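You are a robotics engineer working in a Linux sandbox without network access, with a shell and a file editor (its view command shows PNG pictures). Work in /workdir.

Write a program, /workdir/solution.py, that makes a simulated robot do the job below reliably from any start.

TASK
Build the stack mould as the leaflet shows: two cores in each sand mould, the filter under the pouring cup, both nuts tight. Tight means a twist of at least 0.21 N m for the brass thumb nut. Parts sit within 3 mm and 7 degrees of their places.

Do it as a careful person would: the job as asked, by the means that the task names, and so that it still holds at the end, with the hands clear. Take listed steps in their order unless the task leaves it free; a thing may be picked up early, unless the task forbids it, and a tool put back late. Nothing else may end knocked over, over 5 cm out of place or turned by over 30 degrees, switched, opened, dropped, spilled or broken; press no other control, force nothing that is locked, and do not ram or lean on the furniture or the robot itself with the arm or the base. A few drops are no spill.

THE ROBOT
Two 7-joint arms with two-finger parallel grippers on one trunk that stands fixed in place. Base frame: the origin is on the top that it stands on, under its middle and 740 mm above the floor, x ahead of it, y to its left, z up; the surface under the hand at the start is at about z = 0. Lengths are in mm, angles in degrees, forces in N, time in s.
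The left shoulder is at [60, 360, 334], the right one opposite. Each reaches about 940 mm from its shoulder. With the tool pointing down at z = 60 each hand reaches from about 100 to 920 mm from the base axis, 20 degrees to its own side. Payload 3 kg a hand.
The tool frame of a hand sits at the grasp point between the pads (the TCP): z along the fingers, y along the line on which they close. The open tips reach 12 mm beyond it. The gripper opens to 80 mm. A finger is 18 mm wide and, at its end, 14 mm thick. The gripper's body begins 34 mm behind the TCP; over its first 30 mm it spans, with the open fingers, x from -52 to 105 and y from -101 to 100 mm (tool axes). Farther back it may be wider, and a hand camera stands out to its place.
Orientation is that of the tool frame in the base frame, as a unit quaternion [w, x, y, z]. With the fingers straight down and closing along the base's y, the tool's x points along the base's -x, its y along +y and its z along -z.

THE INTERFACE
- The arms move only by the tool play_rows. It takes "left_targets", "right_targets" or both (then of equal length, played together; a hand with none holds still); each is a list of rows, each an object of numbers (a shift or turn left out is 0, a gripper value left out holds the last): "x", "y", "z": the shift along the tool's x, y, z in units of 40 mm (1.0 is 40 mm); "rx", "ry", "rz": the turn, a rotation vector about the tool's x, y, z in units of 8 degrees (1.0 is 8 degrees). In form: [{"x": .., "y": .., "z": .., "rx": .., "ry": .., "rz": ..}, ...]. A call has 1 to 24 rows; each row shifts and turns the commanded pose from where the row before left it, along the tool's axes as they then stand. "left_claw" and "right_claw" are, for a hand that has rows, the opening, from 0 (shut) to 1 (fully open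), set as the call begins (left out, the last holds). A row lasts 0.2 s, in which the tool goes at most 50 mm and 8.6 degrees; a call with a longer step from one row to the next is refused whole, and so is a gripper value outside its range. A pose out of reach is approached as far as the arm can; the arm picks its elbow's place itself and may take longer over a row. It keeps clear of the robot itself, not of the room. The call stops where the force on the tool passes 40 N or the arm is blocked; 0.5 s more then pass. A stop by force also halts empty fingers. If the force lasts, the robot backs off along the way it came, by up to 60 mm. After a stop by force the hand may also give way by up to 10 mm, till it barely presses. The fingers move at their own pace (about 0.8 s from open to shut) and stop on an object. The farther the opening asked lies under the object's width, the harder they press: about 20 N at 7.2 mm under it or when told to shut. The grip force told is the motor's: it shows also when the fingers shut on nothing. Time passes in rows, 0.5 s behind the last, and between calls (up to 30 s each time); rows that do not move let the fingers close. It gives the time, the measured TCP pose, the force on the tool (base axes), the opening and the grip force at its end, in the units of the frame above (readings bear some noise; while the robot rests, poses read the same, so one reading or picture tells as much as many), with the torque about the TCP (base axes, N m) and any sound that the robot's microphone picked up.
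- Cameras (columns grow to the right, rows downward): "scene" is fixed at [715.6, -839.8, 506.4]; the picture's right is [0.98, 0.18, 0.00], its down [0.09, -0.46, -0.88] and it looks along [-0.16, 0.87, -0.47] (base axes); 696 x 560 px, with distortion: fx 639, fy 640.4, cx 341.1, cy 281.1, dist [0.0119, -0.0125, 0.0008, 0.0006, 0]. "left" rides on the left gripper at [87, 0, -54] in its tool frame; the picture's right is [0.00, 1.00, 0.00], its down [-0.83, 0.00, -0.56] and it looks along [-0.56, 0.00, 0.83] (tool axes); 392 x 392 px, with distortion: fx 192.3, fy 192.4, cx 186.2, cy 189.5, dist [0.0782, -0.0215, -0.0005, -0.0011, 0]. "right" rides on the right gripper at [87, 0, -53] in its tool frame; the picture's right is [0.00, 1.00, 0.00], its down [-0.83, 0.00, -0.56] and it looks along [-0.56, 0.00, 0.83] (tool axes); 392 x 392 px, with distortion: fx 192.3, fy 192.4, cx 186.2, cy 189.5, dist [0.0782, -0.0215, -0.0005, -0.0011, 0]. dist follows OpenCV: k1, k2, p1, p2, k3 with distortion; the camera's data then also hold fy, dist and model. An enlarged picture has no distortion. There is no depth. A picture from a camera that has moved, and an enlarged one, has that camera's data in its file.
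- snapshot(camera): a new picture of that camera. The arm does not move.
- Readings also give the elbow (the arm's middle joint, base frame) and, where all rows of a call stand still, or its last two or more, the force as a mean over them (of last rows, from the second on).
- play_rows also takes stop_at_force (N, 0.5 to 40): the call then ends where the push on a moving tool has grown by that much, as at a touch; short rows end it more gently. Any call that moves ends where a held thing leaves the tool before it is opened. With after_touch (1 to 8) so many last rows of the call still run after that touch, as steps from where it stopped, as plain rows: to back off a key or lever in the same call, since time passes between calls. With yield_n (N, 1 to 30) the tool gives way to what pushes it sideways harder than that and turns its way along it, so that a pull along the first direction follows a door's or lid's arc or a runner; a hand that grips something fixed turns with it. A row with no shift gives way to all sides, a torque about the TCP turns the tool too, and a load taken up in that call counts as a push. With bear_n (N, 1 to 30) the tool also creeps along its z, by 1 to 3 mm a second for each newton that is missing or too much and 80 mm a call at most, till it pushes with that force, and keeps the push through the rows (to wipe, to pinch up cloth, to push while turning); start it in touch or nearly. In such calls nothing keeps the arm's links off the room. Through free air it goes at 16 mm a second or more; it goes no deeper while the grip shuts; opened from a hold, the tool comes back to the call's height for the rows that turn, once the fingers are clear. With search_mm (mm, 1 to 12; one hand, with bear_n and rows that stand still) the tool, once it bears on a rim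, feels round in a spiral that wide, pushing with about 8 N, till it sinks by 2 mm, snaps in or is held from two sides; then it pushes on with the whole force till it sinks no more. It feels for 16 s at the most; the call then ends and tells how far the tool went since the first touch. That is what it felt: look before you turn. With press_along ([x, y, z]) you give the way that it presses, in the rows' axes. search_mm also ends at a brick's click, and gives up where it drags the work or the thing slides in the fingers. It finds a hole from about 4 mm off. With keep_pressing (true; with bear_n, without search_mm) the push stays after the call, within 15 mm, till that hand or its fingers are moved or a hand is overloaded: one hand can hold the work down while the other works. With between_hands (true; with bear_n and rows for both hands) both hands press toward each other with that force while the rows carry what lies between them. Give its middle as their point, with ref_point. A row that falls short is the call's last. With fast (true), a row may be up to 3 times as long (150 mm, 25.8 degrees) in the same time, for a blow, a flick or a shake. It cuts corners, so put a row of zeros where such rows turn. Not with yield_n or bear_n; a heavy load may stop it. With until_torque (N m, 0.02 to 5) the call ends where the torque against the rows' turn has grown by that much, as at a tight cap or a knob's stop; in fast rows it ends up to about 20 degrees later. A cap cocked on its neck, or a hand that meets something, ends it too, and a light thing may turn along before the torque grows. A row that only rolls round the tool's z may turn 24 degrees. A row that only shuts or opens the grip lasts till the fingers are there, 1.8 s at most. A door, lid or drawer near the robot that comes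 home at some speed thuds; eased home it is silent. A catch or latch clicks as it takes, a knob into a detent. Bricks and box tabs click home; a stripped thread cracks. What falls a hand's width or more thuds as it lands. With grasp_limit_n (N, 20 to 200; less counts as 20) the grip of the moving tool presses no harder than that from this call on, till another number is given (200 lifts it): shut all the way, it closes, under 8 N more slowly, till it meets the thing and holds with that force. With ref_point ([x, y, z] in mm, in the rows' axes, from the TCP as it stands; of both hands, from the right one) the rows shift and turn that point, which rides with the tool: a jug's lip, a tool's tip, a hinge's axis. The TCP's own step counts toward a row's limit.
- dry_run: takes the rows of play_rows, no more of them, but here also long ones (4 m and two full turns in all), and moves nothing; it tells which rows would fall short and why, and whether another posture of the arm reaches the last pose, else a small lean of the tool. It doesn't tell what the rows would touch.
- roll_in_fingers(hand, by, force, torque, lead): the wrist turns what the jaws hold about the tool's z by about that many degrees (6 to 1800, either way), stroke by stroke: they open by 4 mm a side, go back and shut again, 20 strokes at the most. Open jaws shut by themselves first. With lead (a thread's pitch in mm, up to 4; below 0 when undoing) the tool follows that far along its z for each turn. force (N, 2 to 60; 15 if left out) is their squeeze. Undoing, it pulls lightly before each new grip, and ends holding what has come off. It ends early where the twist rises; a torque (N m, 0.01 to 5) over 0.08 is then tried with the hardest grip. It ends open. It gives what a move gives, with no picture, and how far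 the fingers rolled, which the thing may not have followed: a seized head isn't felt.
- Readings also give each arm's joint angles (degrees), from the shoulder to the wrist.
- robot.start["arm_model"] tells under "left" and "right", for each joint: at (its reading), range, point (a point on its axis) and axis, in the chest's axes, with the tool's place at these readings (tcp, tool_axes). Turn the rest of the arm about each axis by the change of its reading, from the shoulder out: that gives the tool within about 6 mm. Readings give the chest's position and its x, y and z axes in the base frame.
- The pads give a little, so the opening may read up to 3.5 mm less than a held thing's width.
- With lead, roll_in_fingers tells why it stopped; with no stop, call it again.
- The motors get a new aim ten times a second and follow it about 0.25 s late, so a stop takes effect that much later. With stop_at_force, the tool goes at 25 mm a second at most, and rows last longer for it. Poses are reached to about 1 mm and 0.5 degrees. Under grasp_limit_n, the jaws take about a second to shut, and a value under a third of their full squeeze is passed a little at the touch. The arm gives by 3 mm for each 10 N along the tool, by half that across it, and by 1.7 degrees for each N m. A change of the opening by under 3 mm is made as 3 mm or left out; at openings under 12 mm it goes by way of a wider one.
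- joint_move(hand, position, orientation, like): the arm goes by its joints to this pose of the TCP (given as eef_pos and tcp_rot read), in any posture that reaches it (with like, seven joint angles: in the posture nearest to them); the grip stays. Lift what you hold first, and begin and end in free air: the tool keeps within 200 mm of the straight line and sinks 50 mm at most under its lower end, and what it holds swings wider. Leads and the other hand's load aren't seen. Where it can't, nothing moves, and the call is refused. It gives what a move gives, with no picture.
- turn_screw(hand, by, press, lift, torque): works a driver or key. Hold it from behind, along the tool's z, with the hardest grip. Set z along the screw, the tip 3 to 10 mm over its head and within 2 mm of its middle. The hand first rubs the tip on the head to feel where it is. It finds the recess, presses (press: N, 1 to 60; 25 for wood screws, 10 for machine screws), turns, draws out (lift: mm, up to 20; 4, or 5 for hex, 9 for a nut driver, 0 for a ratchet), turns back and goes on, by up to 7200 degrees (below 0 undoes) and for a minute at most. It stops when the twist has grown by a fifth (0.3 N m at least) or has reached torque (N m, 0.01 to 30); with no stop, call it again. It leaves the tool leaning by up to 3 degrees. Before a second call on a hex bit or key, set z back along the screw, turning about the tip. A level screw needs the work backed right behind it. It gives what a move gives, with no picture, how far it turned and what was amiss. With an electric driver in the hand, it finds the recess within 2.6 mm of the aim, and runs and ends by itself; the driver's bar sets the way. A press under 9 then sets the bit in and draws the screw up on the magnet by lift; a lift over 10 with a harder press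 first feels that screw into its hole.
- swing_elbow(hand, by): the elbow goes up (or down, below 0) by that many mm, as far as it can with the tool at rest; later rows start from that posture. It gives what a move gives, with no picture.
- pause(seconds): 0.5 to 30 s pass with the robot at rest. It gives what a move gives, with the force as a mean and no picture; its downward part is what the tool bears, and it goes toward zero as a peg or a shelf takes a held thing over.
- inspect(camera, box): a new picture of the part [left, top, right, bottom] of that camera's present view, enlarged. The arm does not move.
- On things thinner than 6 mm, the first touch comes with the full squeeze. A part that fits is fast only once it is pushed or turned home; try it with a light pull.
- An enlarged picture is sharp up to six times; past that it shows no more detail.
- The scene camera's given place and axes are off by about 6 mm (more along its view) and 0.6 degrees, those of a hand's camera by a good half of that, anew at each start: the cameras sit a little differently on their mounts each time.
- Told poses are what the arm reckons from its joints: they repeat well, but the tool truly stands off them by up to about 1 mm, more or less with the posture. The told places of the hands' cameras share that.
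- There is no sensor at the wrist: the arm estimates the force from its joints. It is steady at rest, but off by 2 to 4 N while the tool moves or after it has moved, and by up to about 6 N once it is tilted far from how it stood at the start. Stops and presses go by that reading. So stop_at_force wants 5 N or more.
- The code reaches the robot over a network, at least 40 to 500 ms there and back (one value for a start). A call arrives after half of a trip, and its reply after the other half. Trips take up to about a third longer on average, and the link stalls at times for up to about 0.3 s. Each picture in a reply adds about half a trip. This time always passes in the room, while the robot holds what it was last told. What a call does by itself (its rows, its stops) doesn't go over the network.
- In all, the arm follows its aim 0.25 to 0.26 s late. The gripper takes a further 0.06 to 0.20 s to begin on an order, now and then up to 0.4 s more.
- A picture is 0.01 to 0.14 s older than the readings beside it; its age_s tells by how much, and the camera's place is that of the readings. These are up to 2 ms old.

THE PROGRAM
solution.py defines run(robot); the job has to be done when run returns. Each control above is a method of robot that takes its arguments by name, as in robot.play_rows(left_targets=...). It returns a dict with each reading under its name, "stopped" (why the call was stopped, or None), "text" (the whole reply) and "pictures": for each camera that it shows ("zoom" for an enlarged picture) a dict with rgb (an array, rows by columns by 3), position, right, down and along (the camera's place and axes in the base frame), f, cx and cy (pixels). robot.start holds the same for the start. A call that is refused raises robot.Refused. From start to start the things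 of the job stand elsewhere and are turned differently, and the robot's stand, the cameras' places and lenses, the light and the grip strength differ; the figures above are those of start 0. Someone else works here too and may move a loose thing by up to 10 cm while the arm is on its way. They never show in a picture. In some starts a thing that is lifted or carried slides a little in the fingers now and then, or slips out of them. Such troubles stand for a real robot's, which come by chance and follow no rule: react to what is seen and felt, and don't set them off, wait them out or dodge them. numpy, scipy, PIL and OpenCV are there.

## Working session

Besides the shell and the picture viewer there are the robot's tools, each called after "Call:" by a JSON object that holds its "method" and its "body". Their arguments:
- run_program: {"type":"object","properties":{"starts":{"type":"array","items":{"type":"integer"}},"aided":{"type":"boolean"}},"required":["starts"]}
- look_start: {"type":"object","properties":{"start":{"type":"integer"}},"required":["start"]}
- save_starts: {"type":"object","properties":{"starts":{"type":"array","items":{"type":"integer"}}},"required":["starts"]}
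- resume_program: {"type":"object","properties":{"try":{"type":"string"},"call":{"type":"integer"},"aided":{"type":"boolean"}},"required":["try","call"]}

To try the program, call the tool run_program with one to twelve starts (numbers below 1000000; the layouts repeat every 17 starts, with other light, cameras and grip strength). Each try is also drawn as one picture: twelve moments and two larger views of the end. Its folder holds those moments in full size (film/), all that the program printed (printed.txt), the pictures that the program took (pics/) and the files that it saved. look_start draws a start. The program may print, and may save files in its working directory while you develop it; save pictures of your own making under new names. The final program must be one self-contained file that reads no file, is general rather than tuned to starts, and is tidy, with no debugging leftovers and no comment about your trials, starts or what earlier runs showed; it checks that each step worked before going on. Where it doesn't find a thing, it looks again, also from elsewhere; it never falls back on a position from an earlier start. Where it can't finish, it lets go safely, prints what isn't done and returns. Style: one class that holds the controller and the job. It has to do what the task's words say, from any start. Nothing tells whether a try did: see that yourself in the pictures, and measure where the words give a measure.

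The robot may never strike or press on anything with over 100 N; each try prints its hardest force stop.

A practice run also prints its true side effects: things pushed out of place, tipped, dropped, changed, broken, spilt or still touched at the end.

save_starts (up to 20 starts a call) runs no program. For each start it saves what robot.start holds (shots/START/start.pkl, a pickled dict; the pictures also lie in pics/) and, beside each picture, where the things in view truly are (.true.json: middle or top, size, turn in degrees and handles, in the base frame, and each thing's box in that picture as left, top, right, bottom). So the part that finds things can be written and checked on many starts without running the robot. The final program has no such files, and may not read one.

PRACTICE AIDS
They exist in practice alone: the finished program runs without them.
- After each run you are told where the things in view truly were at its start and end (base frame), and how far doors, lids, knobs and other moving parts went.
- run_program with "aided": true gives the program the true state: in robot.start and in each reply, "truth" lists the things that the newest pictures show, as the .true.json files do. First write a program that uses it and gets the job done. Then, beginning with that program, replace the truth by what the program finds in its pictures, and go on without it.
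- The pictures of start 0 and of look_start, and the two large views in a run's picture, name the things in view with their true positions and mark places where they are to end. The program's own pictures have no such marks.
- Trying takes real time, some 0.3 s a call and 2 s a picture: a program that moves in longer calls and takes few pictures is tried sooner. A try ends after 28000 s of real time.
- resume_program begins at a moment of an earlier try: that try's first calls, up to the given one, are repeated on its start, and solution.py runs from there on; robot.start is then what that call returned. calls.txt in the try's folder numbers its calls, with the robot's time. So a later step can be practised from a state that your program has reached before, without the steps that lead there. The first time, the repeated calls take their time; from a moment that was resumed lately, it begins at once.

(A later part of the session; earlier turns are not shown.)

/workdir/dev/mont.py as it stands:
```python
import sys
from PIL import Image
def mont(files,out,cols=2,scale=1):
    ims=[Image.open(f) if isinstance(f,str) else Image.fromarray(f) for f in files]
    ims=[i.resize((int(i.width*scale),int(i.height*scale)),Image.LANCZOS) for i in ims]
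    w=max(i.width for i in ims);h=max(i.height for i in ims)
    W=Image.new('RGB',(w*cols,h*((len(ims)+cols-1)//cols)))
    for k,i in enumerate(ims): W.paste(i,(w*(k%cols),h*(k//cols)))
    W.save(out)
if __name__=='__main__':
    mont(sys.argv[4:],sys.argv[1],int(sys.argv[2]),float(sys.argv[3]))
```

```bash
cd /workdir && cat dev/trailer.py && sed -n 60,150p runs/037_start110/printed.txt | cut -c1-230
```

```text
# ======================= development trailer =======================
import pickle, time, zlib, base64, traceback, copy
np.set_printoptions(suppress=True, precision=2, linewidth=200)
LOG, VIEWS, STATES = [], [], {}
B = StackMouldBuilder
def _d(t): return f"{t.kind} {middle(t).round(1)} yaw {heading(t.pose[:3,0]):.1f} lean {lean(t.pose):.1f} s{t.score:.2f}"
def _p(h,p): return f"{p[:3,3].round(1)} tw {yaw_of(h,p)[1]:.0f} tilt {np.degrees(np.arcsin(p[2,0])):.0f} roll {np.degrees(np.arcsin(p[2,1])):.0f}"
class Proxy:
    def __init__(s, r, n=0): s.r=r; s.n=n; s.start=r.start; s.Refused=r.Refused; s.t=r.start.get('t',0); s.truth=[]
    def __getattr__(s, k):
        f=getattr(s.r,k)
        def g(**a):
            s.n+=1; out=f(**a); s.t=out.get('t',s.t)
            if k=='inspect': s.pic=out['pictures']['zoom']
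            if out.get('truth'): s.truth=out['truth']
            if k in ('roll_in_fingers','swing_elbow','joint_move'):
                h=a['hand']; print('   ',k,round(a.get('by',0)),'t',out['t'],out[h+'_eef_pos'],'elbow',out[h+'_elbow'],'q',np.round(out[h+'_joint angles']).astype(int),out.get('fingers rolled'),out.get('strokes'),out['stopped'],out.get('sound') or '')
            if (k=='dry_run' and 'every row is in reach' not in out['text']): print('     ',k,out['text'][:330].replace('\n',' '))
            return out
        return g
def wrap(name, after=None, before=None):
    f=getattr(B,name)
    def g(self,*a,**k):
        pre=before(self,*a,**k) if before else None
        try: out=f(self,*a,**k)
        except Mishap as e:
            if not hasattr(e,'said'): e.said=print(f'   !{name}: {e}')
            raise
        except (ValueError,IndexError,TypeError,KeyError,AttributeError,NameError,cv2.error) as e:
            print('BUG',traceback.format_exc()[-700:]); raise Mishap('bug')
        if after: after(self,out,pre,*a,**k)
        return out
    setattr(B,name,g)
def a_play(s,out,pre,poses,**o):
    h=s.hand; e=s.tool()[:3,3]-poses[-1][:3,3]; r=np.degrees(Rotation.from_matrix(s.tool()[:3,:3]@poses[-1][:3,:3].T).magnitude())
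    print(f"      #{s.robot.n} t{s.robot.t:.0f} {h[0]} n{len(poses)} {s.tool()[:3,3].round(1)} e{e.round(1)} r{r:.1f} F{np.round(s.reply[h+'_contact_force'])} M{np.round(s.reply[h+'_moment'],2)} w{s.width()} g{s.reply[h+'_gripper_force']} q{np.round(s.reply[h+'_joint angles']).astype(int)} sag{arm_joints(h,s.tool()[None])[0][0,2]-s.reply[h+'_elbow'][2]:.0f}",(s.reply['stopped'] or '').replace('the force on the tool changed by as much as was asked','TOUCH').replace("; the commanded pose now lies on the row's line, as far along as the tool got",'')[:150], s.reply.get('sound') or '')
wrap('play',a_play)
def a_zoom(s,v,pre,*a):
    v.id=len(VIEWS)
    VIEWS.append(dict(png=cv2.imencode('.png',s.robot.pic['rgb'])[1],f=v.f,tool=v.tool,centre=v.centre,mount=v.mount,correction=v.correction.copy(),width=s.width(),hand=s.hand,cast=s.cast.get(s.hand),held=copy.deepcopy(s.held and (s.held.kind,s.held.pose)),truth=s.robot.truth,n=s.robot.n))
wrap('zoom',a_zoom)
_fit=fit; LAST=[None]
def fit(thing,views,slack,span,others=(),calibrate=False):
    p0=thing.pose.copy(); out=_fit(thing,views,slack,span,others,calibrate); LAST[0]=out
    LOG.append((thing.kind,[getattr(v,'id',None) for v in views],p0,thing.pose.copy(),out,[(t.kind,t.pose) for t in others],bool(len(views) and np.allclose(views[0].tool,np.eye(4)))))
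    return out
def tru(s,t):
    T=[x for x in s.robot.truth if t.kind in x['name'] or (t.kind=='tips' and 'base' in x['name'])]
    if not T: return ''
    x=min(T,key=lambda x:norm(middle(t)-x['centre'])); return f"| true {x['centre']} {x['yaw']} {x['tilt']}"
wrap('confirm',lambda s,o,pre,t,v:print(f'   confirm v{v[-1].id} {o}',_d(t),'moved',(middle(t)-pre).round(1),'sup',LAST[0].round(2),tru(s,t)),lambda s,t,v:middle(t))
wrap('study',lambda s,o,pre,t:print(f'   study v{len(VIEWS)-1} {o}',pre,'->',_d(t),tru(s,t)),lambda s,t:_d(t))
def a_held(s,o,pre,v,*a):
    w=part(s.held.kind,v.tool@s.held.pose); print(f'   held v{v.id} turn {o:.1f} shift',(middle(s.held)-pre).round(2),'sup',LAST[0].round(2),_d(w),tru(s,w))
wrap('measure_held',a_held,lambda s,v,*a:middle(s.held))
wrap('measure_holder',lambda s,o,pre,st,v:print(f'   holder v{v[-1].id}',_d(s.holder(st)),'moved',(middle(s.holder(st))-pre).round(2),'sup',LAST[0].round(2),tru(s,s.holder(st))),lambda s,st,v:middle(s.holder(st)))
wrap('seated',lambda s,o,pre,st,t:print(f'   seated v{len(VIEWS)-1} {o}',_d(t),'off',(t.pose[:3,3]-s.goal(st)[:3,3]).round(1),'sup',LAST[0].round(2),tru(s,t)))
wrap('pass_ledge',lambda s,o,pre,st,p,l,r:print(f'   ledge {l} r{r} {o} h{s.height(st):.1f}'))
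wrap('search',lambda s,o,pre,st:print(f'   search h{pre:.1f}->{s.height(st):.1f}',s.reply['stopped'][28:70] if s.reply['stopped'] else None),lambda s,st:s.height(st))
wrap('hover',lambda s,o,pre,st,p:o or print('   hover False'))
wrap('insert',lambda s,o,pre,st,p:print(f'   insert {o}'))
wrap('plan',lambda s,p,pre,*a:print('  PLAN',f'{time.process_time()-pre:.1f}s',p and f"{_d(p.thing)} {p.hand} final {p.final} w{p.width} c{p.cost:.1f} {_p(p.hand,p.pick)} -> {_p(p.hand,p.place)}"),lambda *a:time.process_time())
wrap('calibrate',lambda s,o,pre,h:print('   calib',h,s.correction[h][:3,3].round(2),np.degrees(Rotation.from_matrix(s.correction[h][:3,:3]).as_rotvec()).round(2),LAST[0].round(2)))
def a_survey(s,o,pre):
    for t in s.stack+s.loose: print('    ',_d(t))
    print('  SURVEY missing',s.missing(),'t',s.robot.t)
wrap('survey',a_survey)
def snapshot(s,tag):
    s.old=0
    d={k:v for k,v in vars(s).items() if k not in('robot','reply','room') and not callable(v)}
    d=copy.deepcopy(d)
    for v in d['wide'].values(): v.image=np.zeros(v.image.shape,np.uint8)
    if d['past'] is not None: d['past']=np.clip(d['past'],-120,120).astype(np.int8)
    d['bench']=d['bench'].astype(np.int16)
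    STATES[s.robot.n]=(tag,zlib.compress(pickle.dumps(d),1))
T0=time.time()
def b_attempt(s,st):
    print(f'STEP {22-len(s.steps)} {st.kind} {st.x} call {s.robot.n} t {s.robot.t:.0f} real {time.time()-T0:.0f}'); snapshot(s,st.kind)
wrap('attempt',None,b_attempt)
wrap('screw_down',None,lambda s,st,p:(print('SCREW call',s.robot.n),snapshot(s,'screw')))
def restore(robot,n,blob):
    s=B.__new__(B); vars(s).update(pickle.loads(zlib.decompress(base64.b64decode(blob))))
    s.robot,s.reply=Proxy(robot,n),robot.start; s.bench=np.float32(s.bench); s.past=np.float32(s.past)
    for t in s.stack+s.loose+[s.held]*bool(s.held): t.solid=SHAPES[t.kind]
    s.update_room(); s.aim={h:s.tool(h) for h in SIDE}; s.tried=getattr(s,'tried',[]); s.steps=leaflet()[21-len(s.steps)-getattr(s,'old',1)*(len(s.steps)>1):]
    s.recover=lambda:vars(s).pop('recover')
    first=[True]; old=s.survey
    def survey():
        if first: first.pop()
        else: old()
    s.survey=survey
    return s
def run(robot):
    s=restore(robot,*RESUME) if RESUME else B(Proxy(robot))
    try: experiment(s)
    except BaseException: print(traceback.format_exc()[-900:])
    print(' '*2600+'END t',s.robot.t,'real',round(time.time()-T0),'left',len(s.steps),'surveys',s.surveys)
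    pickle.dump((VIEWS,LOG),open('views.pkl','wb')); pickle.dump(STATES,open('states.pkl','wb'))
def experiment(s): s.build()
RESUME=None
     core [ 618.1 -265.4   22. ] yaw -0.0 lean 0.0 s0.68
     core [ 633.3 -194.2   22. ] yaw -0.0 lean 0.0 s0.64
     core [ 637.  -345.5   12. ] yaw -0.0 lean 0.0 s0.73
     nut [643.  398.4  17.3] yaw 0.0 lean 0.0 s0.57
     collar [591.  411.5  15.9] yaw -0.0 lean 0.0 s0.75
     collar [627.  454.2  15.9] yaw 0.0 lean 0.0 s0.71
     nut [646.  511.8  13.3] yaw 2.1 lean 53.5 s0.68
     core [622.5 -76.9  21.9] yaw -0.0 lean 0.0 s0.77
     core [ 637.9 -126.2   21.9] yaw -0.0 lean 0.0 s0.75
     core [ 713.7 -279.3    8.3] yaw -50.4 lean 86.6 s0.53
     filter [579.  185.    9.1] yaw -0.0 lean 0.0 s0.76
     core [ 646.6 -158.9   22. ] yaw -0.0 lean 0.0 s0.72
  SURVEY missing [] t 185.9
STEP 1 mould 0 call 120 t 186 real 388
  PLAN 0.1s mould [ 482.9 -103.2   25.8] yaw 5.1 lean 6.7 s0.65 right final True w58 c3.9 [ 474.8 -104.    41.3] tw -72 tilt -1 roll -5 -> [419.6  51.5  46.5] tw -100 tilt 0 roll -12
      #122 t193 r n13 [419.9  50.6 274.1] e[ 0.3 -0.9  0.1] r0.2 F[-1. -1. -2.] M[ 0.08  0.03 -0.1 ] w68.0 g0.1 q[ 34   9  17 115 -10  67  62] sag1  
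   holder v50 base [426.7  51.1  98.5] yaw 176.2 lean 0.0 s0.47 moved [-0.62  2.22  1.45] sup [0.55] | true [430.0, 53.0, 97.0] 174.0 0
      #124 t195 r n4 [419.7  50.4 224.2] e[-0.2 -0.2  0.1] r0.0 F[ 0. -1. -0.] M[ 0.04  0.13 -0.07] w68.0 g0.0 q[ 35  13  17 118 -12  61  64] sag1  
   holder v51 base [425.8  50.9  98.9] yaw 176.5 lean 0.0 s0.47 moved [-0.9  -0.23  0.43] sup [0.53 0.47] | true [430.0, 53.0, 97.0] 174.0 0
      #126 t198 r n8 [ 475.1 -104.4  174. ] e[ 0.3 -0.4 -0.3] r0.2 F[ 1. -0. -1.] M[-0.05  0.22 -0.06] w68.0 g0.1 q[ 22   5  10 138 -10  39  35] sag1  
      #127 t200 r n6 [ 474.7 -103.5  113.1] e[-0.1  0.5 -0.1] r0.3 F[-1. -1.  1.] M[ 0.03 -0.18  0.11] w68.0 g0.1 q[ 23  14   9 138 -14  31  39] sag1  
   confirm v52 True mould [ 482.2 -103.1   24.1] yaw 4.7 lean 0.7 s0.65 moved [-0.8  0.1 -1.7] sup [0.83] | true [483.0, -104.0, 24.0] 5.0 0
      #129 t203 r n10 [ 473.3 -101.9   66.9] e[-0.8  0.3  0.4] r0.4 F[-2. -1. -0.] M[-0.05  0.03 -0.09] w68.0 g0.1 q[ 28  21   5 135 -22  31  48] sag1  
   confirm v53 True mould [ 482.2 -103.1   24.2] yaw 4.7 lean 0.3 s0.65 moved [ 0.  -0.   0.2] sup [0.82 0.81] | true [483.0, -104.0, 24.0] 5.0 0
      #131 t204 r n3 [ 474.4 -102.2   55.7] e[ 0.3 -0.1 -0.2] r0.1 F[-2. -2. -0.] M[ 0.11 -0.13 -0.06] w68.0 g0.1 q[ 28  23   4 134 -24  31  49] sag0  
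      #132 t206 r n6 [ 474.2 -101.4   40.2] e[0.1 0.7 0.5] r0.1 F[ 1. -1. -2.] M[-0.03  0.22 -0.03] w68.0 g0.1 q[ 27  26   5 133 -26  30  51] sag1  
      #133 t208 r n1 [ 474.3 -101.6   40.3] e[ 0.1 -0.2  0.1] r0.0 F[ 2. -1. -2.] M[ 0.03  0.13 -0.09] w57.4 g23.6 q[ 27  26   5 133 -26  30  51] sag1  
      #134 t209 r n3 [ 474.6 -102.    55.7] e[ 0.3 -0.4 -0.6] r0.1 F[-0. -1. -5.] M[ 0.08 -0.09 -0.08] w57.4 g23.4 q[ 27  23   6 134 -24  31  50] sag1  
      #135 t213 r n14 [417.8  54.2 247.4] e[-0.4  0.9 -0.6] r0.2 F[-0. -1. -4.] M[ 0.05 -0.12 -0.1 ] w57.4 g23.8 q[ 34  11  17 116 -11  64  61] sag1  
   held v54 turn 0.1 shift [ 0.    0.17 -0.27] sup [0.76] mould [425.5  52.  231.5] yaw -3.6 lean 0.2 s0.00 | true [426.0, 51.0, 231.0] -3.0 1
      #137 t214 r n4 [418.8  53.1 233.2] e[ 0.6  0.1 -0.6] r0.2 F[-0. -1. -4.] M[ 0.12  0.   -0.14] w57.4 g23.6 q[ 34  12  17 117 -12  62  62] sag1  
      #138 t215 r n1 [418.   53.6 229.8] e[-0.2  0.6  0.5] r0.3 F[-0. -1. -3.] M[ 0.1   0.04 -0.14] w57.4 g23.9 q[ 35  12  17 117 -12  62  62] sag1  
      #139 t218 r n7 [418.   53.1 223.9] e[-0.2  0.1  5.1] r0.3 F[-0. -3. -3.] M[ 0.25  0.07 -0.11] w57.4 g23.6 q[ 35  13  17 118 -12  61  62] sag1 stopped in row 7 (right hand): TOUCH 
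   held v55 turn 0.2 shift [-0.    0.    0.07] sup [0.78] mould [425.7  50.9 207.9] yaw -3.6 lean 0.0 s0.00 | true [427.0, 50.0, 207.0] -4.0 1
      #141 t219 r n3 [418.1  52.8 225.5] e[-0.  -0.3  0.1] r0.3 F[ 0. -3. -4.] M[ 0.3   0.05 -0.1 ] w57.4 g24.2 q[ 35  13  17 118 -12  61  62] sag1  
      #142 t220 r n1 [418.   52.5 229.2] e[-0.1 -0.6 -0.2] r0.3 F[ 2. -2. -6.] M[ 0.05  0.34 -0.23] w57.4 g24.2 q[ 34  12  17 117 -12  61  62] sag1  
   ledge 177 r0 False h180.3
      #143 t221 r n1 [418.5  53.4 228.6] e[ 0.4  0.3 -0.8] r0.3 F[ 2. -3. -5.] M[ 0.13  0.36 -0.26] w57.4 g24.4 q[ 34  12  17 117 -12  61  62] sag0  
      #144 t226 r n24 [418.1  52.3 224. ] e[-0.3  0.2  1.1] r0.2 F[-0.  0. -3.] M[-0.11  0.19 -0.15] w57.3 g24.0 q[ 34  13  17 118 -12  61  62] sag1  
      #145 t228 r n3 [418.   52.2 224. ] e[-0.1 -0.9  5.1] r0.1 F[-0.  1. -3.] M[-0.13  0.13 -0.14] w57.3 g24.1 q[ 34  13  17 118 -12  61  62] sag1 stopped in row 3 (right hand): TOUCH 
   held v56 turn 0.1 shift [ 0.03  0.   -0.02] sup [0.78] mould [425.6  50.  208. ] yaw -3.6 lean 0.1 s0.00 | true [426.0, 49.0, 208.0] -3.0 1
      #147 t229 r n3 [418.5  52.7 225.2] e[ 0.3 -0.3 -0.3] r0.2 F[-2.  0. -5.] M[-0.08  0.05 -0.15] w57.3 g24.1 q[ 34  13  17 117 -12  61  62] sag1  
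      #148 t230 r n2 [417.6  53.4 229. ] e[-0.6  0.4 -0.3] r0.2 F[-2. -0. -4.] M[ 0.   -0.01 -0.06] w57.3 g23.6 q[ 34  12  17 117 -12  61  62] sag1  
   ledge 177 r1 False h180.1
      #149 t231 r n1 [417.9  53.5 229.3] e[-0.3  0.5 -0. ] r0.2 F[-2.  0. -4.] M[-0.03  0.04 -0.01] w57.3 g23.6 q[ 34  12  17 117 -12  61  62] sag1  
      #150 t237 r n24 [419.9  51.5 222.9] e[ 1.3 -0.1  0.1] r0.4 F[ 0. -1. -4.] M[ 0.18  0.19 -0.06] w57.3 g23.4 q[ 34  13  17 118 -12  61  61] sag2  
      #151 t238 r n3 [420.3  51.8 221.6] e[ 2.1 -1.2  2.8] r0.4 F[ 1. -1. -4.] M[0.2  0.02 0.  ] w57.3 g23.3 q[ 34  13  17 118 -12  60  61] sag1 stopped in row 3 (right hand): TOUCH 
   held v57 turn 2.4 shift [0.19 0.   0.55] sup [0.78] mould [427.8  49.6 205.1] yaw -3.6 lean 2.4 s0.00 | true [429.0, 49.0, 205.0] -4.0 3
      #153 t240 r n5 [420.1  52.  222.9] e[ 2.4 -1.1  0.1] r0.1 F[ 7. -1. -6.] M[ 0.29 -0.06  0.  ] w57.1 g23.3 q[ 35  12  17 119 -14  59  63] sag1  
      #154 t241 r n2 [419.2  52.7 229.2] e[ 1.5 -0.4 -0.4] r0.7 F[  9.  -1. -12.] M[ 0.13 -0.03  0.02] w56.8 g22.4 q[ 35  12  17 119 -14  59  64] sag1  
   ledge 177 r1.5 False h180.2
      #155 t242 r n1 [418.9  52.7 229.3] e[ 1.2 -0.4 -0.3] r0.5 F[ 11.  -1. -11.] M[ 0.1   0.03 -0.01] w56.6 g21.8 q[ 35  12  17 119 -15  59  64] sag1  
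      #156 t246 r n24 [415.7  53.2 226.2] e[-2.6  2.   3.1] r0.1 F[ 2.  0. -6.] M[-0.01 -0.05  0.01] w56.3 g21.1 q[ 35  12  17 119 -14  59  64] sag1 stopped in row 14 (right hand): TOUCH 
   held v58 turn 3.3 shift [-1.81  0.    3.74] sup [0.19] mould [425.7  50.1 206.4] yaw -4.2 lean 3.5 s0.00 | true [429.0, 49.0, 205.0] -3.0 6
      #158 t248 r n3 [415.1  53.1 226.6] e[ 0.5 -0.8 -0.5] r0.5 F[ 4.  1. -6.] M[ 0.12  0.03 -0.01] w56.2 g21.5 q[ 36  11  17 120 -17  58  66] sag0  
   !play: the mould is not in the fingers
Trying again: the mould is not in the fingers
      #160 t250 r n1 [414.3  52.8 233.8] e[ 0.1 -0.4  0.3] r0.3 F[-0. -1. -3.] M[ 0.13 -0.08 -0.08] w68.5 g0.1 q[ 36  10  17 120 -17  58  66] sag1  
      #161 t253 r n9 [413.9  52.7 273.4] e[-0.4 -0.1 -0.4] r0.1 F[-1. -1. -2.] M[-0.01 -0.25 -0.03] w68.5 g0.1 q[ 36   7  18 118 -15  63  64] sag1  
      #162 t256 r n12 [ 249.8 -189.   439.8] e[-0.7  0.9 -0.6] r0.2 F[ 2. -0.  0.] M[-0.03  0.18 -0.13] w80.0 g0.1 q[ 34 -45   0 141  10 100  34] sag0  
      #169 t260 r n11 [ 560.7 -129.9  439.9] e[ 0.2  0.  -0.5] r0.1 F[ 0. -0. -1.] M[-0.12  0.08 -0.09] w80.0 g0.0 q[ 28  10  -7  87   8 100  21] sag1  
      #176 t266 r n13 [ 399.6 -470.1  329.3] e[-0.4 -0.1 -0.7] r0.2 F[ 1. -0. -2.] M[ 0.08  0.07 -0.16] w80.0 g0.1 q[ 10 -38 -26 151 -17  65  -3] sag13  
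      #177 t268 l n7 [439.6 370.2 440.2] e[-0.6 -0.9 -0.5] r0.3 F[-0.  2.  1.] M[-0.15 -0.05 -0.06] w80.0 g0.1 q[ 16 -21 -15 121  -4  98   4] sag2  
      #184 t272 l n8 [650.5 331.5 440.3] e[ 0.3  0.4 -0.4] r0.2 F[-0.  1.  0.] M[-0.07 -0.04 -0.05] w80.0 g0.1 q[ 14  21 -15  73   5 106   0] sag1  
      #191 t295 l n11 [399.7 469.3 329.8] e[-0.3 -0.7 -0.2] r0.2 F[0. 0. 1.] M[-0.02  0.02  0.25] w80.0 g0.0 q[  7 -37 -23 151 -15  64  -5] sag10  
      #195 t299 r n14 [ 714.4 -334.1   93.7] e[-0.4  0.1 -0.2] r0.3 F[-2. -1.  2.] M[-0.02 -0.15 -0.13] w80.0 g0.2 q[ 20  40 -20  98  16  50 -19] sag6  
      #197 t303 r n13 [ 739.6 -248.3   94.4] e[0.4 0.3 0.5] r0.4 F[ 1. -2.  1.] M[ 0.18  0.13 -0.16] w80.0 g0.2 q[ 32  47 -29  91  33  52  57] sag16  
      #199 t308 r n23 [ 780.  -269.4   94.5] e[ 0.2 -0.2  0.6] r0.2 F[-1.  0.  0.] M[-0.02 -0.13 -0.09] w80.0 g0.2 q[ 12  48  -5  81  -2  51 -83] sag1  
   study v85 True core [ 708.5 -277.2   21.5] yaw 6.6 lean 62.6 s0.44 -> core [ 713.5 -279.5    8.6] yaw -92.5 lean 90.7 s0.55 | true [714.0, -280.0, 8.0] -90.0 90
      #201 t316 r n16 [ 400.1 -470.6  329.1] e[ 0.1 -0.6 -0.9] r0.2 F[ 0. -1. -2.] M[ 0.1   0.02 -0.11] w80.0 g0.0 q[  2 -36 -18 152 -12  63  -8] sag7  
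      #205 t320 l n15 [358.5  35.  228. ] e[-0.5 -0.3  0.6] r0.2 F[-2.  1.  2.] M[-0.09 -0.29  0.13] w80.0 g0.0 q[ 36  -7  10 143   5  49  27] sag0  
      #206 t322 l n5 [358.   35.6 175.6] e[-1.   0.3  0.1] r0.2 F[-1.  1.  2.] M[-0.02 -0.29  0.02] w80.0 g0.1 q[ 36  -1  11 145   4  40  27] sag1  
      #208 t324 l n8 [325.6 151.8 175.2] e[-0.7 -0.3 -0.4] r0.1 F[1. 1. 3.] M[ 0.18 -0.07  0.17] w80.0 g0.1 q[ 35 -18   3 163  -1  39 -17] sag1  
      #209 t326 l n4 [326.1 151.6 132.6] e[-0.2 -0.5  0.6] r0.1 F[-0. -0.  1.] M[ 0.06 -0.08  0.07] w80.0 g0.1 q[ 35  -9   4 164  -2  30 -16] sag1  
      #211 t328 l n9 [388.3 -24.4 158.1] e[1.1 0.8 0.2] r0.3 F[-1.  3.  1.] M[-0.16 -0.01  0.04] w80.0 g0.0 q[44 34  8 97 -7 95 -1] sag1  
      #212 t330 l n6 [387.7 -25.1  93.8] e[ 0.5  0.1 -0. ] r0.4 F[-1.  2.  2.] M[-0.04  0.03 -0.08] w80.0 g0.1 q[44 40  8 97 -7 89  0] sag1  
   study v88 False mould [280.2  87.3  24. ] yaw 125.0 lean 2.3 s0.37 -> mould [277.1  86.9  41.7] yaw 120.0 lean 11.1 s0.16 | true [430.0, 53.0, 97.0] 174.0 0
     base [427.1  49.1  98.9] yaw 173.9 lean 0.0 s0.47
     cover [464.  366.8  23.6] yaw 0.0 lean 0.5 s0.92
     plate [463.7 454.9  23.3] yaw -0.3 lean 0.7 s0.92
     mould [ 471.7 -354.8   22.2] yaw 122.2 lean 4.7 s0.81
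     mould [ 464.7 -191.2   24.1] yaw -0.1 lean 3.6 s0.78
     mould [489.5 272.6  26.2] yaw 6.3 lean 1.3 s0.78
     cup [657.  326.9  36. ] yaw 0.0 lean 0.0 s0.64
     filter [579.  185.    9.1] yaw -0.0 lean 0.0 s0.76
     core [ 595.2 -143.1   22. ] yaw -0.0 lean 0.0 s0.63
     core [ 597.9 -299.3   22. ] yaw -0.0 lean 0.0 s0.70
     core [ 618.  -266.1   22. ] yaw -0.0 lean 0.0 s0.72
     core [622.5 -76.9  21.9] yaw -0.0 lean 0.0 s0.77
     core [ 636.8 -346.2   12. ] yaw -0.0 lean 0.0 s0.75
     core [ 637.9 -126.2   21.9] yaw -0.0 lean 0.0 s0.75
```

```bash
cd /workdir && sed -n 1,52p runs/037_start110/printed.txt | cut -c1-200 | grep -v "^      #"; python dev/show.py runs/037_start110 50 51; cat dev/show.py
```

```text
   calib left [-1.23  2.4  -1.07] [-0.09  0.23  0.33] [0.75 0.79 0.77 0.75]
   calib right [-0.08  5.16 -3.53] [-0.06 -0.09  0.18] [0.78 0.8  0.81 0.81]
    swing_elbow 20 t 106.6 [722.0, 515.1, 115.9] elbow [324.1, 383.2, 525.0] q [  0  40 -16  94  20  50  63] None None None 
   study v34 True nut [647.  507.7   8.9] yaw -3.4 lean 39.8 s0.62 -> nut [646.  511.8  13.3] yaw 2.1 lean 53.5 s0.68 
    swing_elbow 23 t 119.8 [627.6, -168.9, 98.6] elbow [292.9, -338.2, 562.0] q [ -2  32  20 113 -13  42  35] None None None 
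   study v37 True core [620.  -81.4  25.7] yaw -3.5 lean 4.5 s0.60 -> core [622.5 -76.9  21.9] yaw -0.0 lean 0.0 s0.77 | true [623.0, -78.0, 22.0] 178.0 0
   study v40 True core [ 634.7 -129.6   26.8] yaw -1.3 lean 6.4 s0.54 -> core [ 637.9 -126.2   21.9] yaw -0.0 lean 0.0 s0.75 | true [638.0, -127.0, 22.0] -23.0 0
   study v43 True core [ 707.6 -277.7   20.8] yaw 2.2 lean 38.8 s0.46 -> core [ 713.7 -279.3    8.3] yaw -50.4 lean 86.6 s0.53 | true [714.0, -280.0, 8.0] -90.0 90
   study v46 True filter [575.9 177.5   9. ] yaw 0.0 lean 0.0 s0.43 -> filter [579.  185.    9.1] yaw -0.0 lean 0.0 s0.76 | true [580.0, 185.0, 9.0] 74.0 0
   study v49 True core [ 644.3 -160.6   25. ] yaw -1.5 lean 14.1 s0.37 -> core [ 646.6 -158.9   22. ] yaw -0.0 lean 0.0 s0.72 | true [647.0, -160.0, 22.0] 90.0 0
     base [427.4  48.9  97. ] yaw 174.1 lean 0.0 s0.47
     cover [463.7 367.3  21. ] yaw -0.1 lean 0.7 s0.78
"""show.py RUN ids... : last fit(s) drawn on each view"""
exec(open('/workdir/dev/vis.py').read())
view,L,V=load(sys.argv[1]); ims=[]
for i in sys.argv[2:]:
    raw=i.endswith('r'); i=int(i.rstrip('r')); v=view(i); last={}
    for l in L:
        if i in l[1]: last[(l[0],l[6])]=l
    T=[(part(k,(v.tool if it else np.eye(4))@l[3]),[part(*o) for o in l[5]],it) for (k,it),l in last.items()] if not raw else []
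    im=cv2.resize(v.rgb,None,fx=1.25,fy=1.25,interpolation=cv2.INTER_CUBIC)
    for t,oth,it in T:
        w=view(i)
        if it: w.screens=[]
        e=find_edges(t,w,oth,1.)
        if e is None: continue
        s=(e.strength*np.exp(-0.5*(e.where/np.maximum(0.26*e.scale,0.7)[:,None])**2)).sum(1)
        for u,k in zip(e.pixels,s): cv2.circle(im,tuple(np.int32(((u+0.5)*1.25-0.5)*16)),16,(0,255,0) if k>0.4 else (255,0,0),-1,cv2.LINE_AA,4)
    cv2.putText(im,str(i),(5,22),0,0.7,(255,255,0),2); ims.append(im)
mont(ims,'/tmp/m.png',min(4,len(ims)),1)Traceback (most recent call last):
  File "/workdir/dev/show.py", line 3, in <module>
    view,L,V=load(sys.argv[1]); ims=[]
             ~~~~^^^^^^^^^^^^^
  File "<string>", line 44, in load
IndexError: list index out of range
```

```bash
cd /workdir && cat src/b_shapes.py src/c_vision.py
```

```text
# ---------------------------------------------------------------------------------------------- shapes

def shape(boxes=(), cones=(), bores=()):
    """A solid of boxes (x0, x1, y0, y1, z0, z1) and upright cones (x, z0, z1, r0, r1), less bores (as cones)."""
    a = np.linspace(0, 2 * np.pi, 20, endpoint=False)
    hulls = [np.array(list(product(b[:2], b[2:4], b[4:]))) for b in boxes]
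    hulls += [np.vstack([np.c_[x + r * np.cos(a), r * np.sin(a), z + 0 * a] for z, r in ((z0, r0), (z1, r1))])
              for x, z0, z1, r0, r1 in cones]
    return Record(boxes=np.reshape(boxes, (-1, 6)), cones=np.reshape(cones, (-1, 5)), bores=np.reshape(bores, (-1, 5)),
                  hulls=hulls, extent=norm(np.ptp(np.vstack(hulls), axis=0)[1:]) / 2)


def lathe(profile, places=(0,)):
    """The cones of a round body with this profile of (z, radius) points, one body at each x of places."""
    return [(x, z0, z1, r0, r1) for x in places for (z0, r0), (z1, r1) in zip(profile, profile[1:]) if z1 > z0]


def slab(height, bores):
    """One of the long parts that go over the rods."""
    return shape([(-90, 90, -28, 28, 0, height)], bores=bores + lathe([(-1, 4.9), (height + 1, 4.9)], RODS))


RODS, SEATS = (-75, 75), (-37, 37)
ROD_TOP, THREAD_FOOT, BASE_TOP, BOARD_TOP, SEAT_DEPTH, RECESS_DEPTH = 194, 167.5, 17, 10, 14, 6
SHAPES = {
    'base': shape([(-110, 110, -55, 55, 0, BASE_TOP)], lathe([(BASE_TOP, 4), (192.8, 4), (ROD_TOP, 2.9)], RODS)),
    'tips': shape(cones=lathe([(164, 4), (192.8, 4), (ROD_TOP, 2.9)], RODS)),
    'mould': slab(28, lathe([(-1, 6), (29, 6)]) + lathe([(14, 8.35), (20, 8.35), (20, 18), (29, 18)], SEATS)),
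    'cover': slab(24, lathe([(-1, 6), (18, 6), (18, 15.5), (25, 15.5)])),
    'plate': slab(8, lathe([(-1, 22.4), (9, 22.4)])),
    'stands': shape([(x - 4, x + 4, -20, 20, -10, 0) for x in (-50, 50)]),
    'core': shape(cones=lathe([(0, 6.5), (1.5, 8), (22.5, 8), (24, 6.5)])),
    'filter': shape(cones=lathe([(0, 14), (1, 15), (17, 15), (18, 14)])),
    'collar': shape(cones=lathe([(0, 11), (12, 11)]), bores=lathe([(-1, 5.9), (1, 4.7), (11, 4.7), (13, 5.9)])),
    'nut': shape(cones=lathe([(0, 8.5), (4.8, 8.5), (4.8, 14.7), (14.6, 14.3)]),
                 bores=lathe([(-1, 4.4), (16, 4.4)])),
    'cup': shape(cones=lathe([(0, 21), (22, 21), (42, 28), (52, 28)]),
                 bores=lathe([(-1, 16.5), (22, 16.5), (42, 23.5), (53, 23.5)])),
}


def hand_shape(opening):
    """The gripper with its camera and wrist, in the tool frame."""
    w = opening / 2
    boxes = [(-21, 21, -102, 102, -65, -34), (-32, 32, -102, 102, -107, -55), (-52, -30, -16, 16, -87, -47),
             (30, 58, -5, 5, -112, -78), (58, 73, -5, 5, -100, -70), (73, 96, -5, 5, -96, -62),
             (76, 110, -14, 14, -83, -55), (88, 104, -14, 14, -55, -47), (-32, 32, -95, 95, -160, -107)]
    for y0, y1, z0, z1, x in ((w, w + 14, -8, 12, 9), (w + 3, w + 21, -20, -8, 10), (w + 6, w + 28, -36, -20, 11)):
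        boxes += [(-x, x, y0, y1, z0, z1), (-x, x, -y1, -y0, z0, z1)]
    return shape(boxes, [(0, -270, -107, 48, 46)])


# -------------------------------------------------------------------------------------------- geometry

def frame(place=(0, 0, 0), axes=np.eye(3)):
    pose = np.eye(4)
    pose[:3, :3], pose[:3, 3] = axes, place
    return pose


def turn(vector):
    """Rotation matrix of a rotation vector in radians."""
    return Rotation.from_rotvec(vector).as_matrix()


def spin(yaw):
    return frame(axes=turn([0, 0, np.radians(yaw)]))


def pitch(tilt):
    return frame(axes=turn([0, np.radians(tilt), 0]))


def rolled(angle):
    return frame(axes=turn([np.radians(angle), 0, 0]))


def turned_to(pose, axis):
    """A pose's axes, turned the shortest way till its z lies along an axis."""
    normal = np.cross(pose[:3, 2], axis)
    return turn(unit(normal) * np.arctan2(norm(normal), pose[:3, 2] @ axis)) @ pose[:3, :3]


def raised(pose, by):
    return frame((0, 0, by)) @ pose


def halfway(a, b):
    return frame((a[:3, 3] + b[:3, 3]) / 2, Rotation.from_matrix([a[:3, :3], b[:3, :3]]).mean().as_matrix())


def carry(pose, points):
    return np.asarray(points, float) @ pose[:3, :3].T + pose[:3, 3]


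def unit(v):
    return v / (norm(v, axis=-1, keepdims=True) + 1e-12)


def heading(v):
    return np.degrees(np.arctan2(v[1], v[0]))


def lean(pose):
    """Angle between a pose's z axis and the vertical."""
    return np.degrees(np.arccos(np.clip(pose[2, 2], -1, 1)))


def distance(solid, points):
    """Signed distance of points, given in a solid's own frame, from its surface."""
    def nearest(gaps):
        outside = np.sqrt(sum(np.maximum(g, 0) ** 2 for g in gaps))
        return (outside + np.minimum(np.maximum.reduce(gaps), 0)).min(axis=1, initial=1e6)

    def cones(c):
        radius = c[:, 3] + (c[:, 4] - c[:, 3]) * np.clip((z - c[:, 1]) / (c[:, 2] - c[:, 1]), 0, 1)
        return nearest([np.hypot(x - c[:, 0], y) - radius, np.maximum(c[:, 1] - z, z - c[:, 2])]) if len(c) else 1e6

    x, y, z = points.T[:, :, None]
    b = solid.boxes
    boxes = nearest([np.maximum(b[:, 2 * k] - v, v - b[:, 2 * k + 1]) for k, v in enumerate((x, y, z))]) if len(b) else 1e6
    return np.maximum(np.minimum(boxes, cones(solid.cones)), -cones(solid.bores))


def contours(solid, eye):
    """Points and directions along a solid's edges and along its outline as seen from eye, in its own frame."""
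    points, ways = [], []

    def line(a, b):
        a, b = np.array(a, float), np.array(b, float)
        count = int(np.clip(norm(b - a) / 1.5, 1, 30))
        points.append(a + (b - a) * (np.arange(count)[:, None] + 0.5) / count)
        ways.append(np.tile(unit(b - a), (count, 1)))

    for box in solid.boxes:
        for k, corner in product(range(3), product((0, 1), repeat=3)):
            if not corner[k]:
                line(*[[box[2 * i] if not (corner[i] or (i == k and end)) else box[2 * i + 1] for i in range(3)]
                       for end in (0, 1)])
    for x, z0, z1, r0, r1 in solid.cones:
        reach = np.hypot(eye[0] - x, eye[1]) + 1e-9
        cosine = (r0 + (r1 - r0) * (eye[2] - z0) / (z1 - z0)) / reach
        if abs(cosine) < 1:
            for a in np.arctan2(eye[1], eye[0] - x) + np.arccos(cosine) * np.array([-1, 1]):
                line((x + r0 * np.cos(a), r0 * np.sin(a), z0), (x + r1 * np.cos(a), r1 * np.sin(a), z1))
    top = max([*solid.boxes[:, 5], *solid.cones[:, 2]])
    rings = {(x, z, np.interp(z, (z0, z1), (r0, r1)))
             for x, z0, z1, r0, r1 in [*solid.cones, *solid.bores] for z in (max(z0, 0), min(z1, top))}
    for x, z, r in sorted(rings):
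        a = np.linspace(0, 2 * np.pi, int(np.clip(4 * r, 16, 40)), endpoint=False)
        points.append(np.c_[x + r * np.cos(a), r * np.sin(a), np.full_like(a, z)])
        ways.append(np.c_[-np.sin(a), np.cos(a), 0 * a])
    points, ways = np.vstack(points), np.vstack(ways)
    real = np.abs(distance(solid, points)) < 0.3
    return points[real], ways[real]


def unobstructed(points, eye, things):
    """Which points can be seen from eye past the things, found by stepping along each line of sight."""
    ways, far = unit(eye - points), norm(eye - points, axis=1)
    seen = np.ones(len(points), bool)
    for thing in things:
        inward = inv(thing.pose)
        starts, steps = carry(inward, points), ways @ inward[:3, :3].T
        gone, live = np.full(len(points), 0.8), np.flatnonzero(seen)
        for k in range(24):
            gap = distance(thing.solid, starts[live] + gone[live, None] * steps[live])
            seen[live[gap < -0.12]] = False
            gone[live] += np.maximum(gap, 0.6 + 0.25 * k)
            live = live[(gap >= -0.12) & (gone[live] < far[live] - 30)]
            if not len(live):
                break
    return seen


HEIGHT = {kind: max([*s.boxes[:, 5], *s.cones[:, 2]]) for kind, s in SHAPES.items()}
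EDGE_CONTRAST = 6
LONG, SYMMETRIC = ('base', 'mould', 'cover', 'plate'), ('core', 'collar', 'filter')


def part(kind, pose):
    return Record(kind=kind, solid=SHAPES[kind], pose=pose, score=0, studied=False)


def middle(thing):
    return carry(thing.pose, (0, 0, HEIGHT[thing.kind] / 2))


def corners(thing):
    return carry(thing.pose, np.vstack(thing.solid.hulls))


def underside(thing):
    return corners(thing)[:, 2].min()


def alike(kind):
    """The kinds that look like this one from afar."""
    return SYMMETRIC if kind in SYMMETRIC else (kind,)


# ---------------------------------------------------------------------------------------------- vision

def told_camera(picture):
    axes = Rotation.from_matrix(np.c_[picture['right'], picture['down'], picture['along']])
    return frame(picture['position'], axes.as_matrix())


def camera_of(view):
    """Where the camera stood for a view: as told, with the correction found for its mount."""
    return view.tool @ view.correction @ view.mount


def project(view, points):
    local = carry(inv(camera_of(view)), points)
    depth = np.maximum(local[..., 2:], 1)
    return view.f * local[..., :2] / depth + view.centre, depth[..., 0]


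def sample(image, pixels):
    return cv2.remap(image, np.float32(pixels), None, cv2.INTER_LINEAR, borderMode=cv2.BORDER_REPLICATE)


def find_edges(thing, view, others, span):
    """Looks for picture edges up to span mm to either side of each visible contour point of a thing."""
    eye = camera_of(view)[:3, 3]
    local, ways = contours(thing.solid, carry(inv(thing.pose), eye))
    points = carry(thing.pose, local)
    pixels, depth = project(view, points)
    along = project(view, points + 0.5 * ways @ thing.pose[:3, :3].T)[0] - pixels
    keep = np.flatnonzero((np.abs(pixels - view.image.shape[0] / 2) < view.image.shape[0] / 2 - 4).all(axis=1)
                          & (depth > 30) & (norm(along, axis=1) > 0.12 * view.f / depth))
    keep = keep[unobstructed(points[keep], eye, [thing, view.gripper, *view.screens, *others])]
    if len(keep) < 4:
        return None
    pixels, along, scale = pixels[keep], unit(along[keep]), view.f / depth[keep]
    across = along @ [[0, 1], [-1, 0]]
    half = int(np.clip(span * np.median(scale), 3, 45)) + 2
    offsets = np.arange(-half, half + 1)
    line = pixels[:, None] + offsets[:, None] * across[:, None]
    profile = sum(sample(view.image, line + s * along[:, None]) for s in (-1.5, 0, 1.5)) / 3
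    slope = norm(profile[:, 2:] - profile[:, :-2], axis=2)
    before, peak, after = slope[:, :-2], slope[:, 1:-1], slope[:, 2:]
    strength = (peak > before) * (peak >= after) * peak ** 3 / (peak ** 3 + EDGE_CONTRAST ** 3)
    where = offsets[2:-2] + 0.5 * (after - before) / np.maximum(2 * peak - before - after, 1e-3).clip(min=np.abs(after - before))
    return Record(view=view, local=local[keep], pixels=pixels, across=across, scale=scale, where=where, strength=strength)


def in_sight(thing, view, others):
    """Whether the others leave at least half of a thing's contours to be seen."""
    alone, among = [find_edges(thing, view, screens, 1) for screens in ([], others)]
    return among is not None and 2 * len(among.local) >= len(alone.local)


def fit(thing, views, slack, span, others=(), calibrate=False):
    """Moves a thing so that its contours meet the edges in the views; returns the share that do, per view.

    slack tells how far it may turn (degrees) and shift (mm) about and along the base's axes. With calibrate,
    the correction of the views' camera mount is found along with it.
    """
    slack = np.r_[np.radians(slack[:3]), slack[3:], np.array([0.01] * 3 + [5] * 3) * calibrate] + 1e-6
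    moved, support = np.zeros(12), np.zeros(len(views))
    for width in [span / 3 ** k for k in range(3) if span / 3 ** k > 1.5] + [1.3]:
        edges = [find_edges(thing, view, others, 1.5 * width) for view in views]
        for blur in np.geomspace(0.7 * width, 0.2 * width, 5):
            pivot = middle(thing)
            matrix, vector = np.diag(slack ** -2), -moved / slack ** 2
            for k, e in enumerate(edges):
                if e is None:
                    continue
                points, camera = carry(thing.pose, e.local), camera_of(e.view)
                pixels, depth = project(e.view, points)
                gaps = e.where - ((pixels - e.pixels) * e.across).sum(axis=1, keepdims=True)
                sigma = np.maximum(blur * e.scale, 0.7)
                pull = e.strength * np.exp(-0.5 * (gaps / sigma[:, None]) ** 2)
                total = pull.sum(axis=1)
                support[k] = np.mean(np.minimum(total, 1))
                inward = -((pixels - e.view.centre) * e.across).sum(axis=1)
                push = np.c_[e.view.f * e.across, inward] @ camera[:3, :3].T / depth[:, None]
                tool = e.view.tool
                jacobian = np.c_[np.cross(points - pivot, push), push,
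                                 -np.cross(points - tool[:3, 3], push) @ tool[:3, :3], -push @ tool[:3, :3]]
                weight = 0.1 / (sigma ** 2 * (total + 0.15))
                matrix += (jacobian.T * (weight * total)) @ jacobian
                vector += jacobian.T @ (weight * (pull * gaps).sum(axis=1))
            step = np.linalg.solve(matrix, vector)
            moved += step
            thing.pose = frame(pivot + step[3:6], turn(step[:3])) @ frame(-pivot) @ thing.pose
            if calibrate:
                views[0].correction[:] = frame(step[9:], turn(step[6:9])) @ views[0].correction
    return support
```

```bash
cd /workdir && sed -n 40,50p dev/vis.py; python dev/show.py 037_start110 50 51 50r 51r; cat dev/t_cal.py
```

```text
            m=part(KIND[t['name']],frame(np.array(t['centre'])-[0,0,t['size'][2]/2])@spin(t['yaw']))
            fit(m,showing(m,A[0]+A[1]),(0,0,0.3,0.3,0.3,0),9,calibrate=True)
    return S
def load(run):
    V,L=pickle.load(open(glob.glob(f'/workdir/runs/{run}*')[0]+'/views.pkl','rb'))
    def view(i,corr=None,intool=False):
        d=V[i]; rgb=cv2.imdecode(d['png'],1)
        v=Record(rgb=rgb,image=cv2.GaussianBlur(np.float32(rgb),(0,0),0.9),f=d['f'],tool=d['tool'],centre=d['centre'],mount=d['mount'],correction=d['correction'].copy() if corr is None else corr,
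            gripper=Record(solid=hand_shape(d['width']),pose=d['tool']),screens=[part(d['held'][0],d['tool']@d['held'][1])] if d['held'] else [],id=i,truth=d['truth'],hand=d['hand'])
        if d['cast'] is not None: v.labels=label(v,d['cast'])
        if intool: v.tool=np.eye(4); v.screens=[]; v.gripper=Record(solid=v.gripper.solid,pose=np.eye(4))
import re,glob,sys,numpy as np
np.set_printoptions(suppress=True,precision=1)
for d in sorted(glob.glob(f'/workdir/runs/{sys.argv[1]}_*')):
    L=open(d+'/printed.txt').read().splitlines(); h='r'; E={'l':[],'r':[]}; cal=[]
    for l in L:
        m=re.match(r' +#\d+ t\d+ (\w) ',l)
        if m: h=m.group(1)
        if 'calib ' in l: cal.append(re.sub(' +',' ',l).replace('[ ','[')[7:].split('] [0')[0])
        m=re.search(r'confirm v\d+ True (mould|cover|plate) \[([^]]*)\].*true \[([^]]*)\]',l)
        if m: E[h].append(np.array(m.group(2).split(),float)-np.array(m.group(3).split(','),float))
    print(d[-2:],{k:np.median(v,axis=0).round(1).tolist() for k,v in E.items() if v},' | '.join(cal)[:150])
```

View /tmp/m.png

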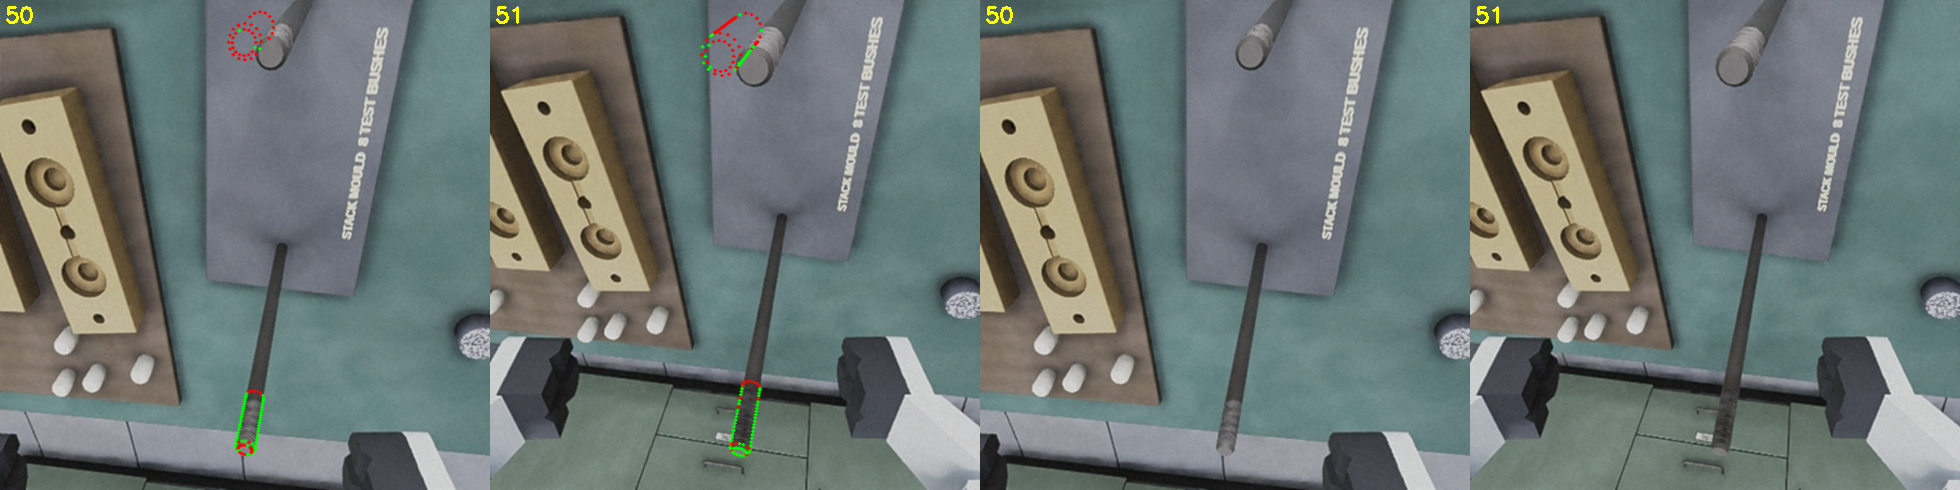

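```bash
cd /workdir && python dev/t_cal.py 037; grep -h "holder v.* base" runs/037_start1*/printed.txt | sed -e 's/.*sup \[\([^]]*\)\].*/\1/' | awk '{m=$1; if($2>m)m=$2; print int(m*20)/20}' | sort | uniq -c
```

```text
02 {'l': [-0.3, 0.5, -0.1], 'r': [-0.2, 0.0, -0.1]} left [-1.28 3.45 -2.69] [-0.14 -0.47 -0.2  | right [-2.51 -0.34 3.5 
03 {'l': [-0.5, 0.1, 0.2], 'r': [-0.2, 0.3, 0.1]} left [-2.6 0.65 -5.73 | right [-0.95 1.35 4.24
04 {'l': [0.2, 0.0, -0.2], 'r': [-0.2, 0.2, 0.1]} left [-2.29 1.56 1.03 | right [4.32 1.93 -3.05
06 {'l': [-0.1, 0.4, 0.3], 'r': [0.1, -0.2, -0.1]} left [0.67 2. 1.48] [-0.25 0.29 -0.03 | right [-4.55 -0.96 2.38
08 {'l': [0.2, 0.0, -0.3], 'r': [-0.3, 0.7, 0.2]} left [2.08 -0.62 -4.65 | right [-1.03 1.36 6.64
10 {'l': [-0.9, 0.2, 0.0], 'r': [-0.8, 0.9, 0.1]} left [-1.23 2.4 -1.07] [-0.09 0.23 0.33 | right [-0.08 5.16 -3.53] [-0.06 -0.09 0.18
11 {'l': [0.2, 0.4, 0.2], 'r': [-0.2, 0.8, -0.8]} left [0.82 2.63 -0.56 | right [0.32 0.35 -7.11] [-0.1 -0.01 -0.19
12 {'l': [-0.2, 0.0, -0.2], 'r': [-0.3, 0.0, 0.0]} left [-6.22 -1.93 5.63] [-0.44 -0.11 0.28 | right [1.33 1.06 -3.76
13 {'l': [0.3, -0.4, -0.4]} left [-1.38 2.16 2.19] [-0.17 -0.42 -0.07 | right [0.36 3.04 -0.68] [-0.24 -0.16 -0.43
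15 {'l': [0.1, 0.2, 0.1]} left [-4.36 2.23 3.16 | right [1.66 -0.65 1.93] [-0.48 -0.07 0.14
17 {'l': [0.3, 0.1, 0.2], 'r': [-0.1, -0.1, 0.1]} left [0.73 2.79 1.94 | right [0.75 4.56 4.16] [-0.14 0.07 0.2 
18 {'l': [0.2, 0.4, 0.2], 'r': [0.3, 0.3, 0.3]} left [-0.75 1.38 1.33] [-0.09 0.06 0.01 | right [0.46 -0.37 1.7 ] [-0.08 -0.05 0.32
      2 0.5
      9 0.55
      8 0.6
     16 0.65
     46 0.7
     77 0.75
     54 0.8
     55 0.85
     23 0.9
```

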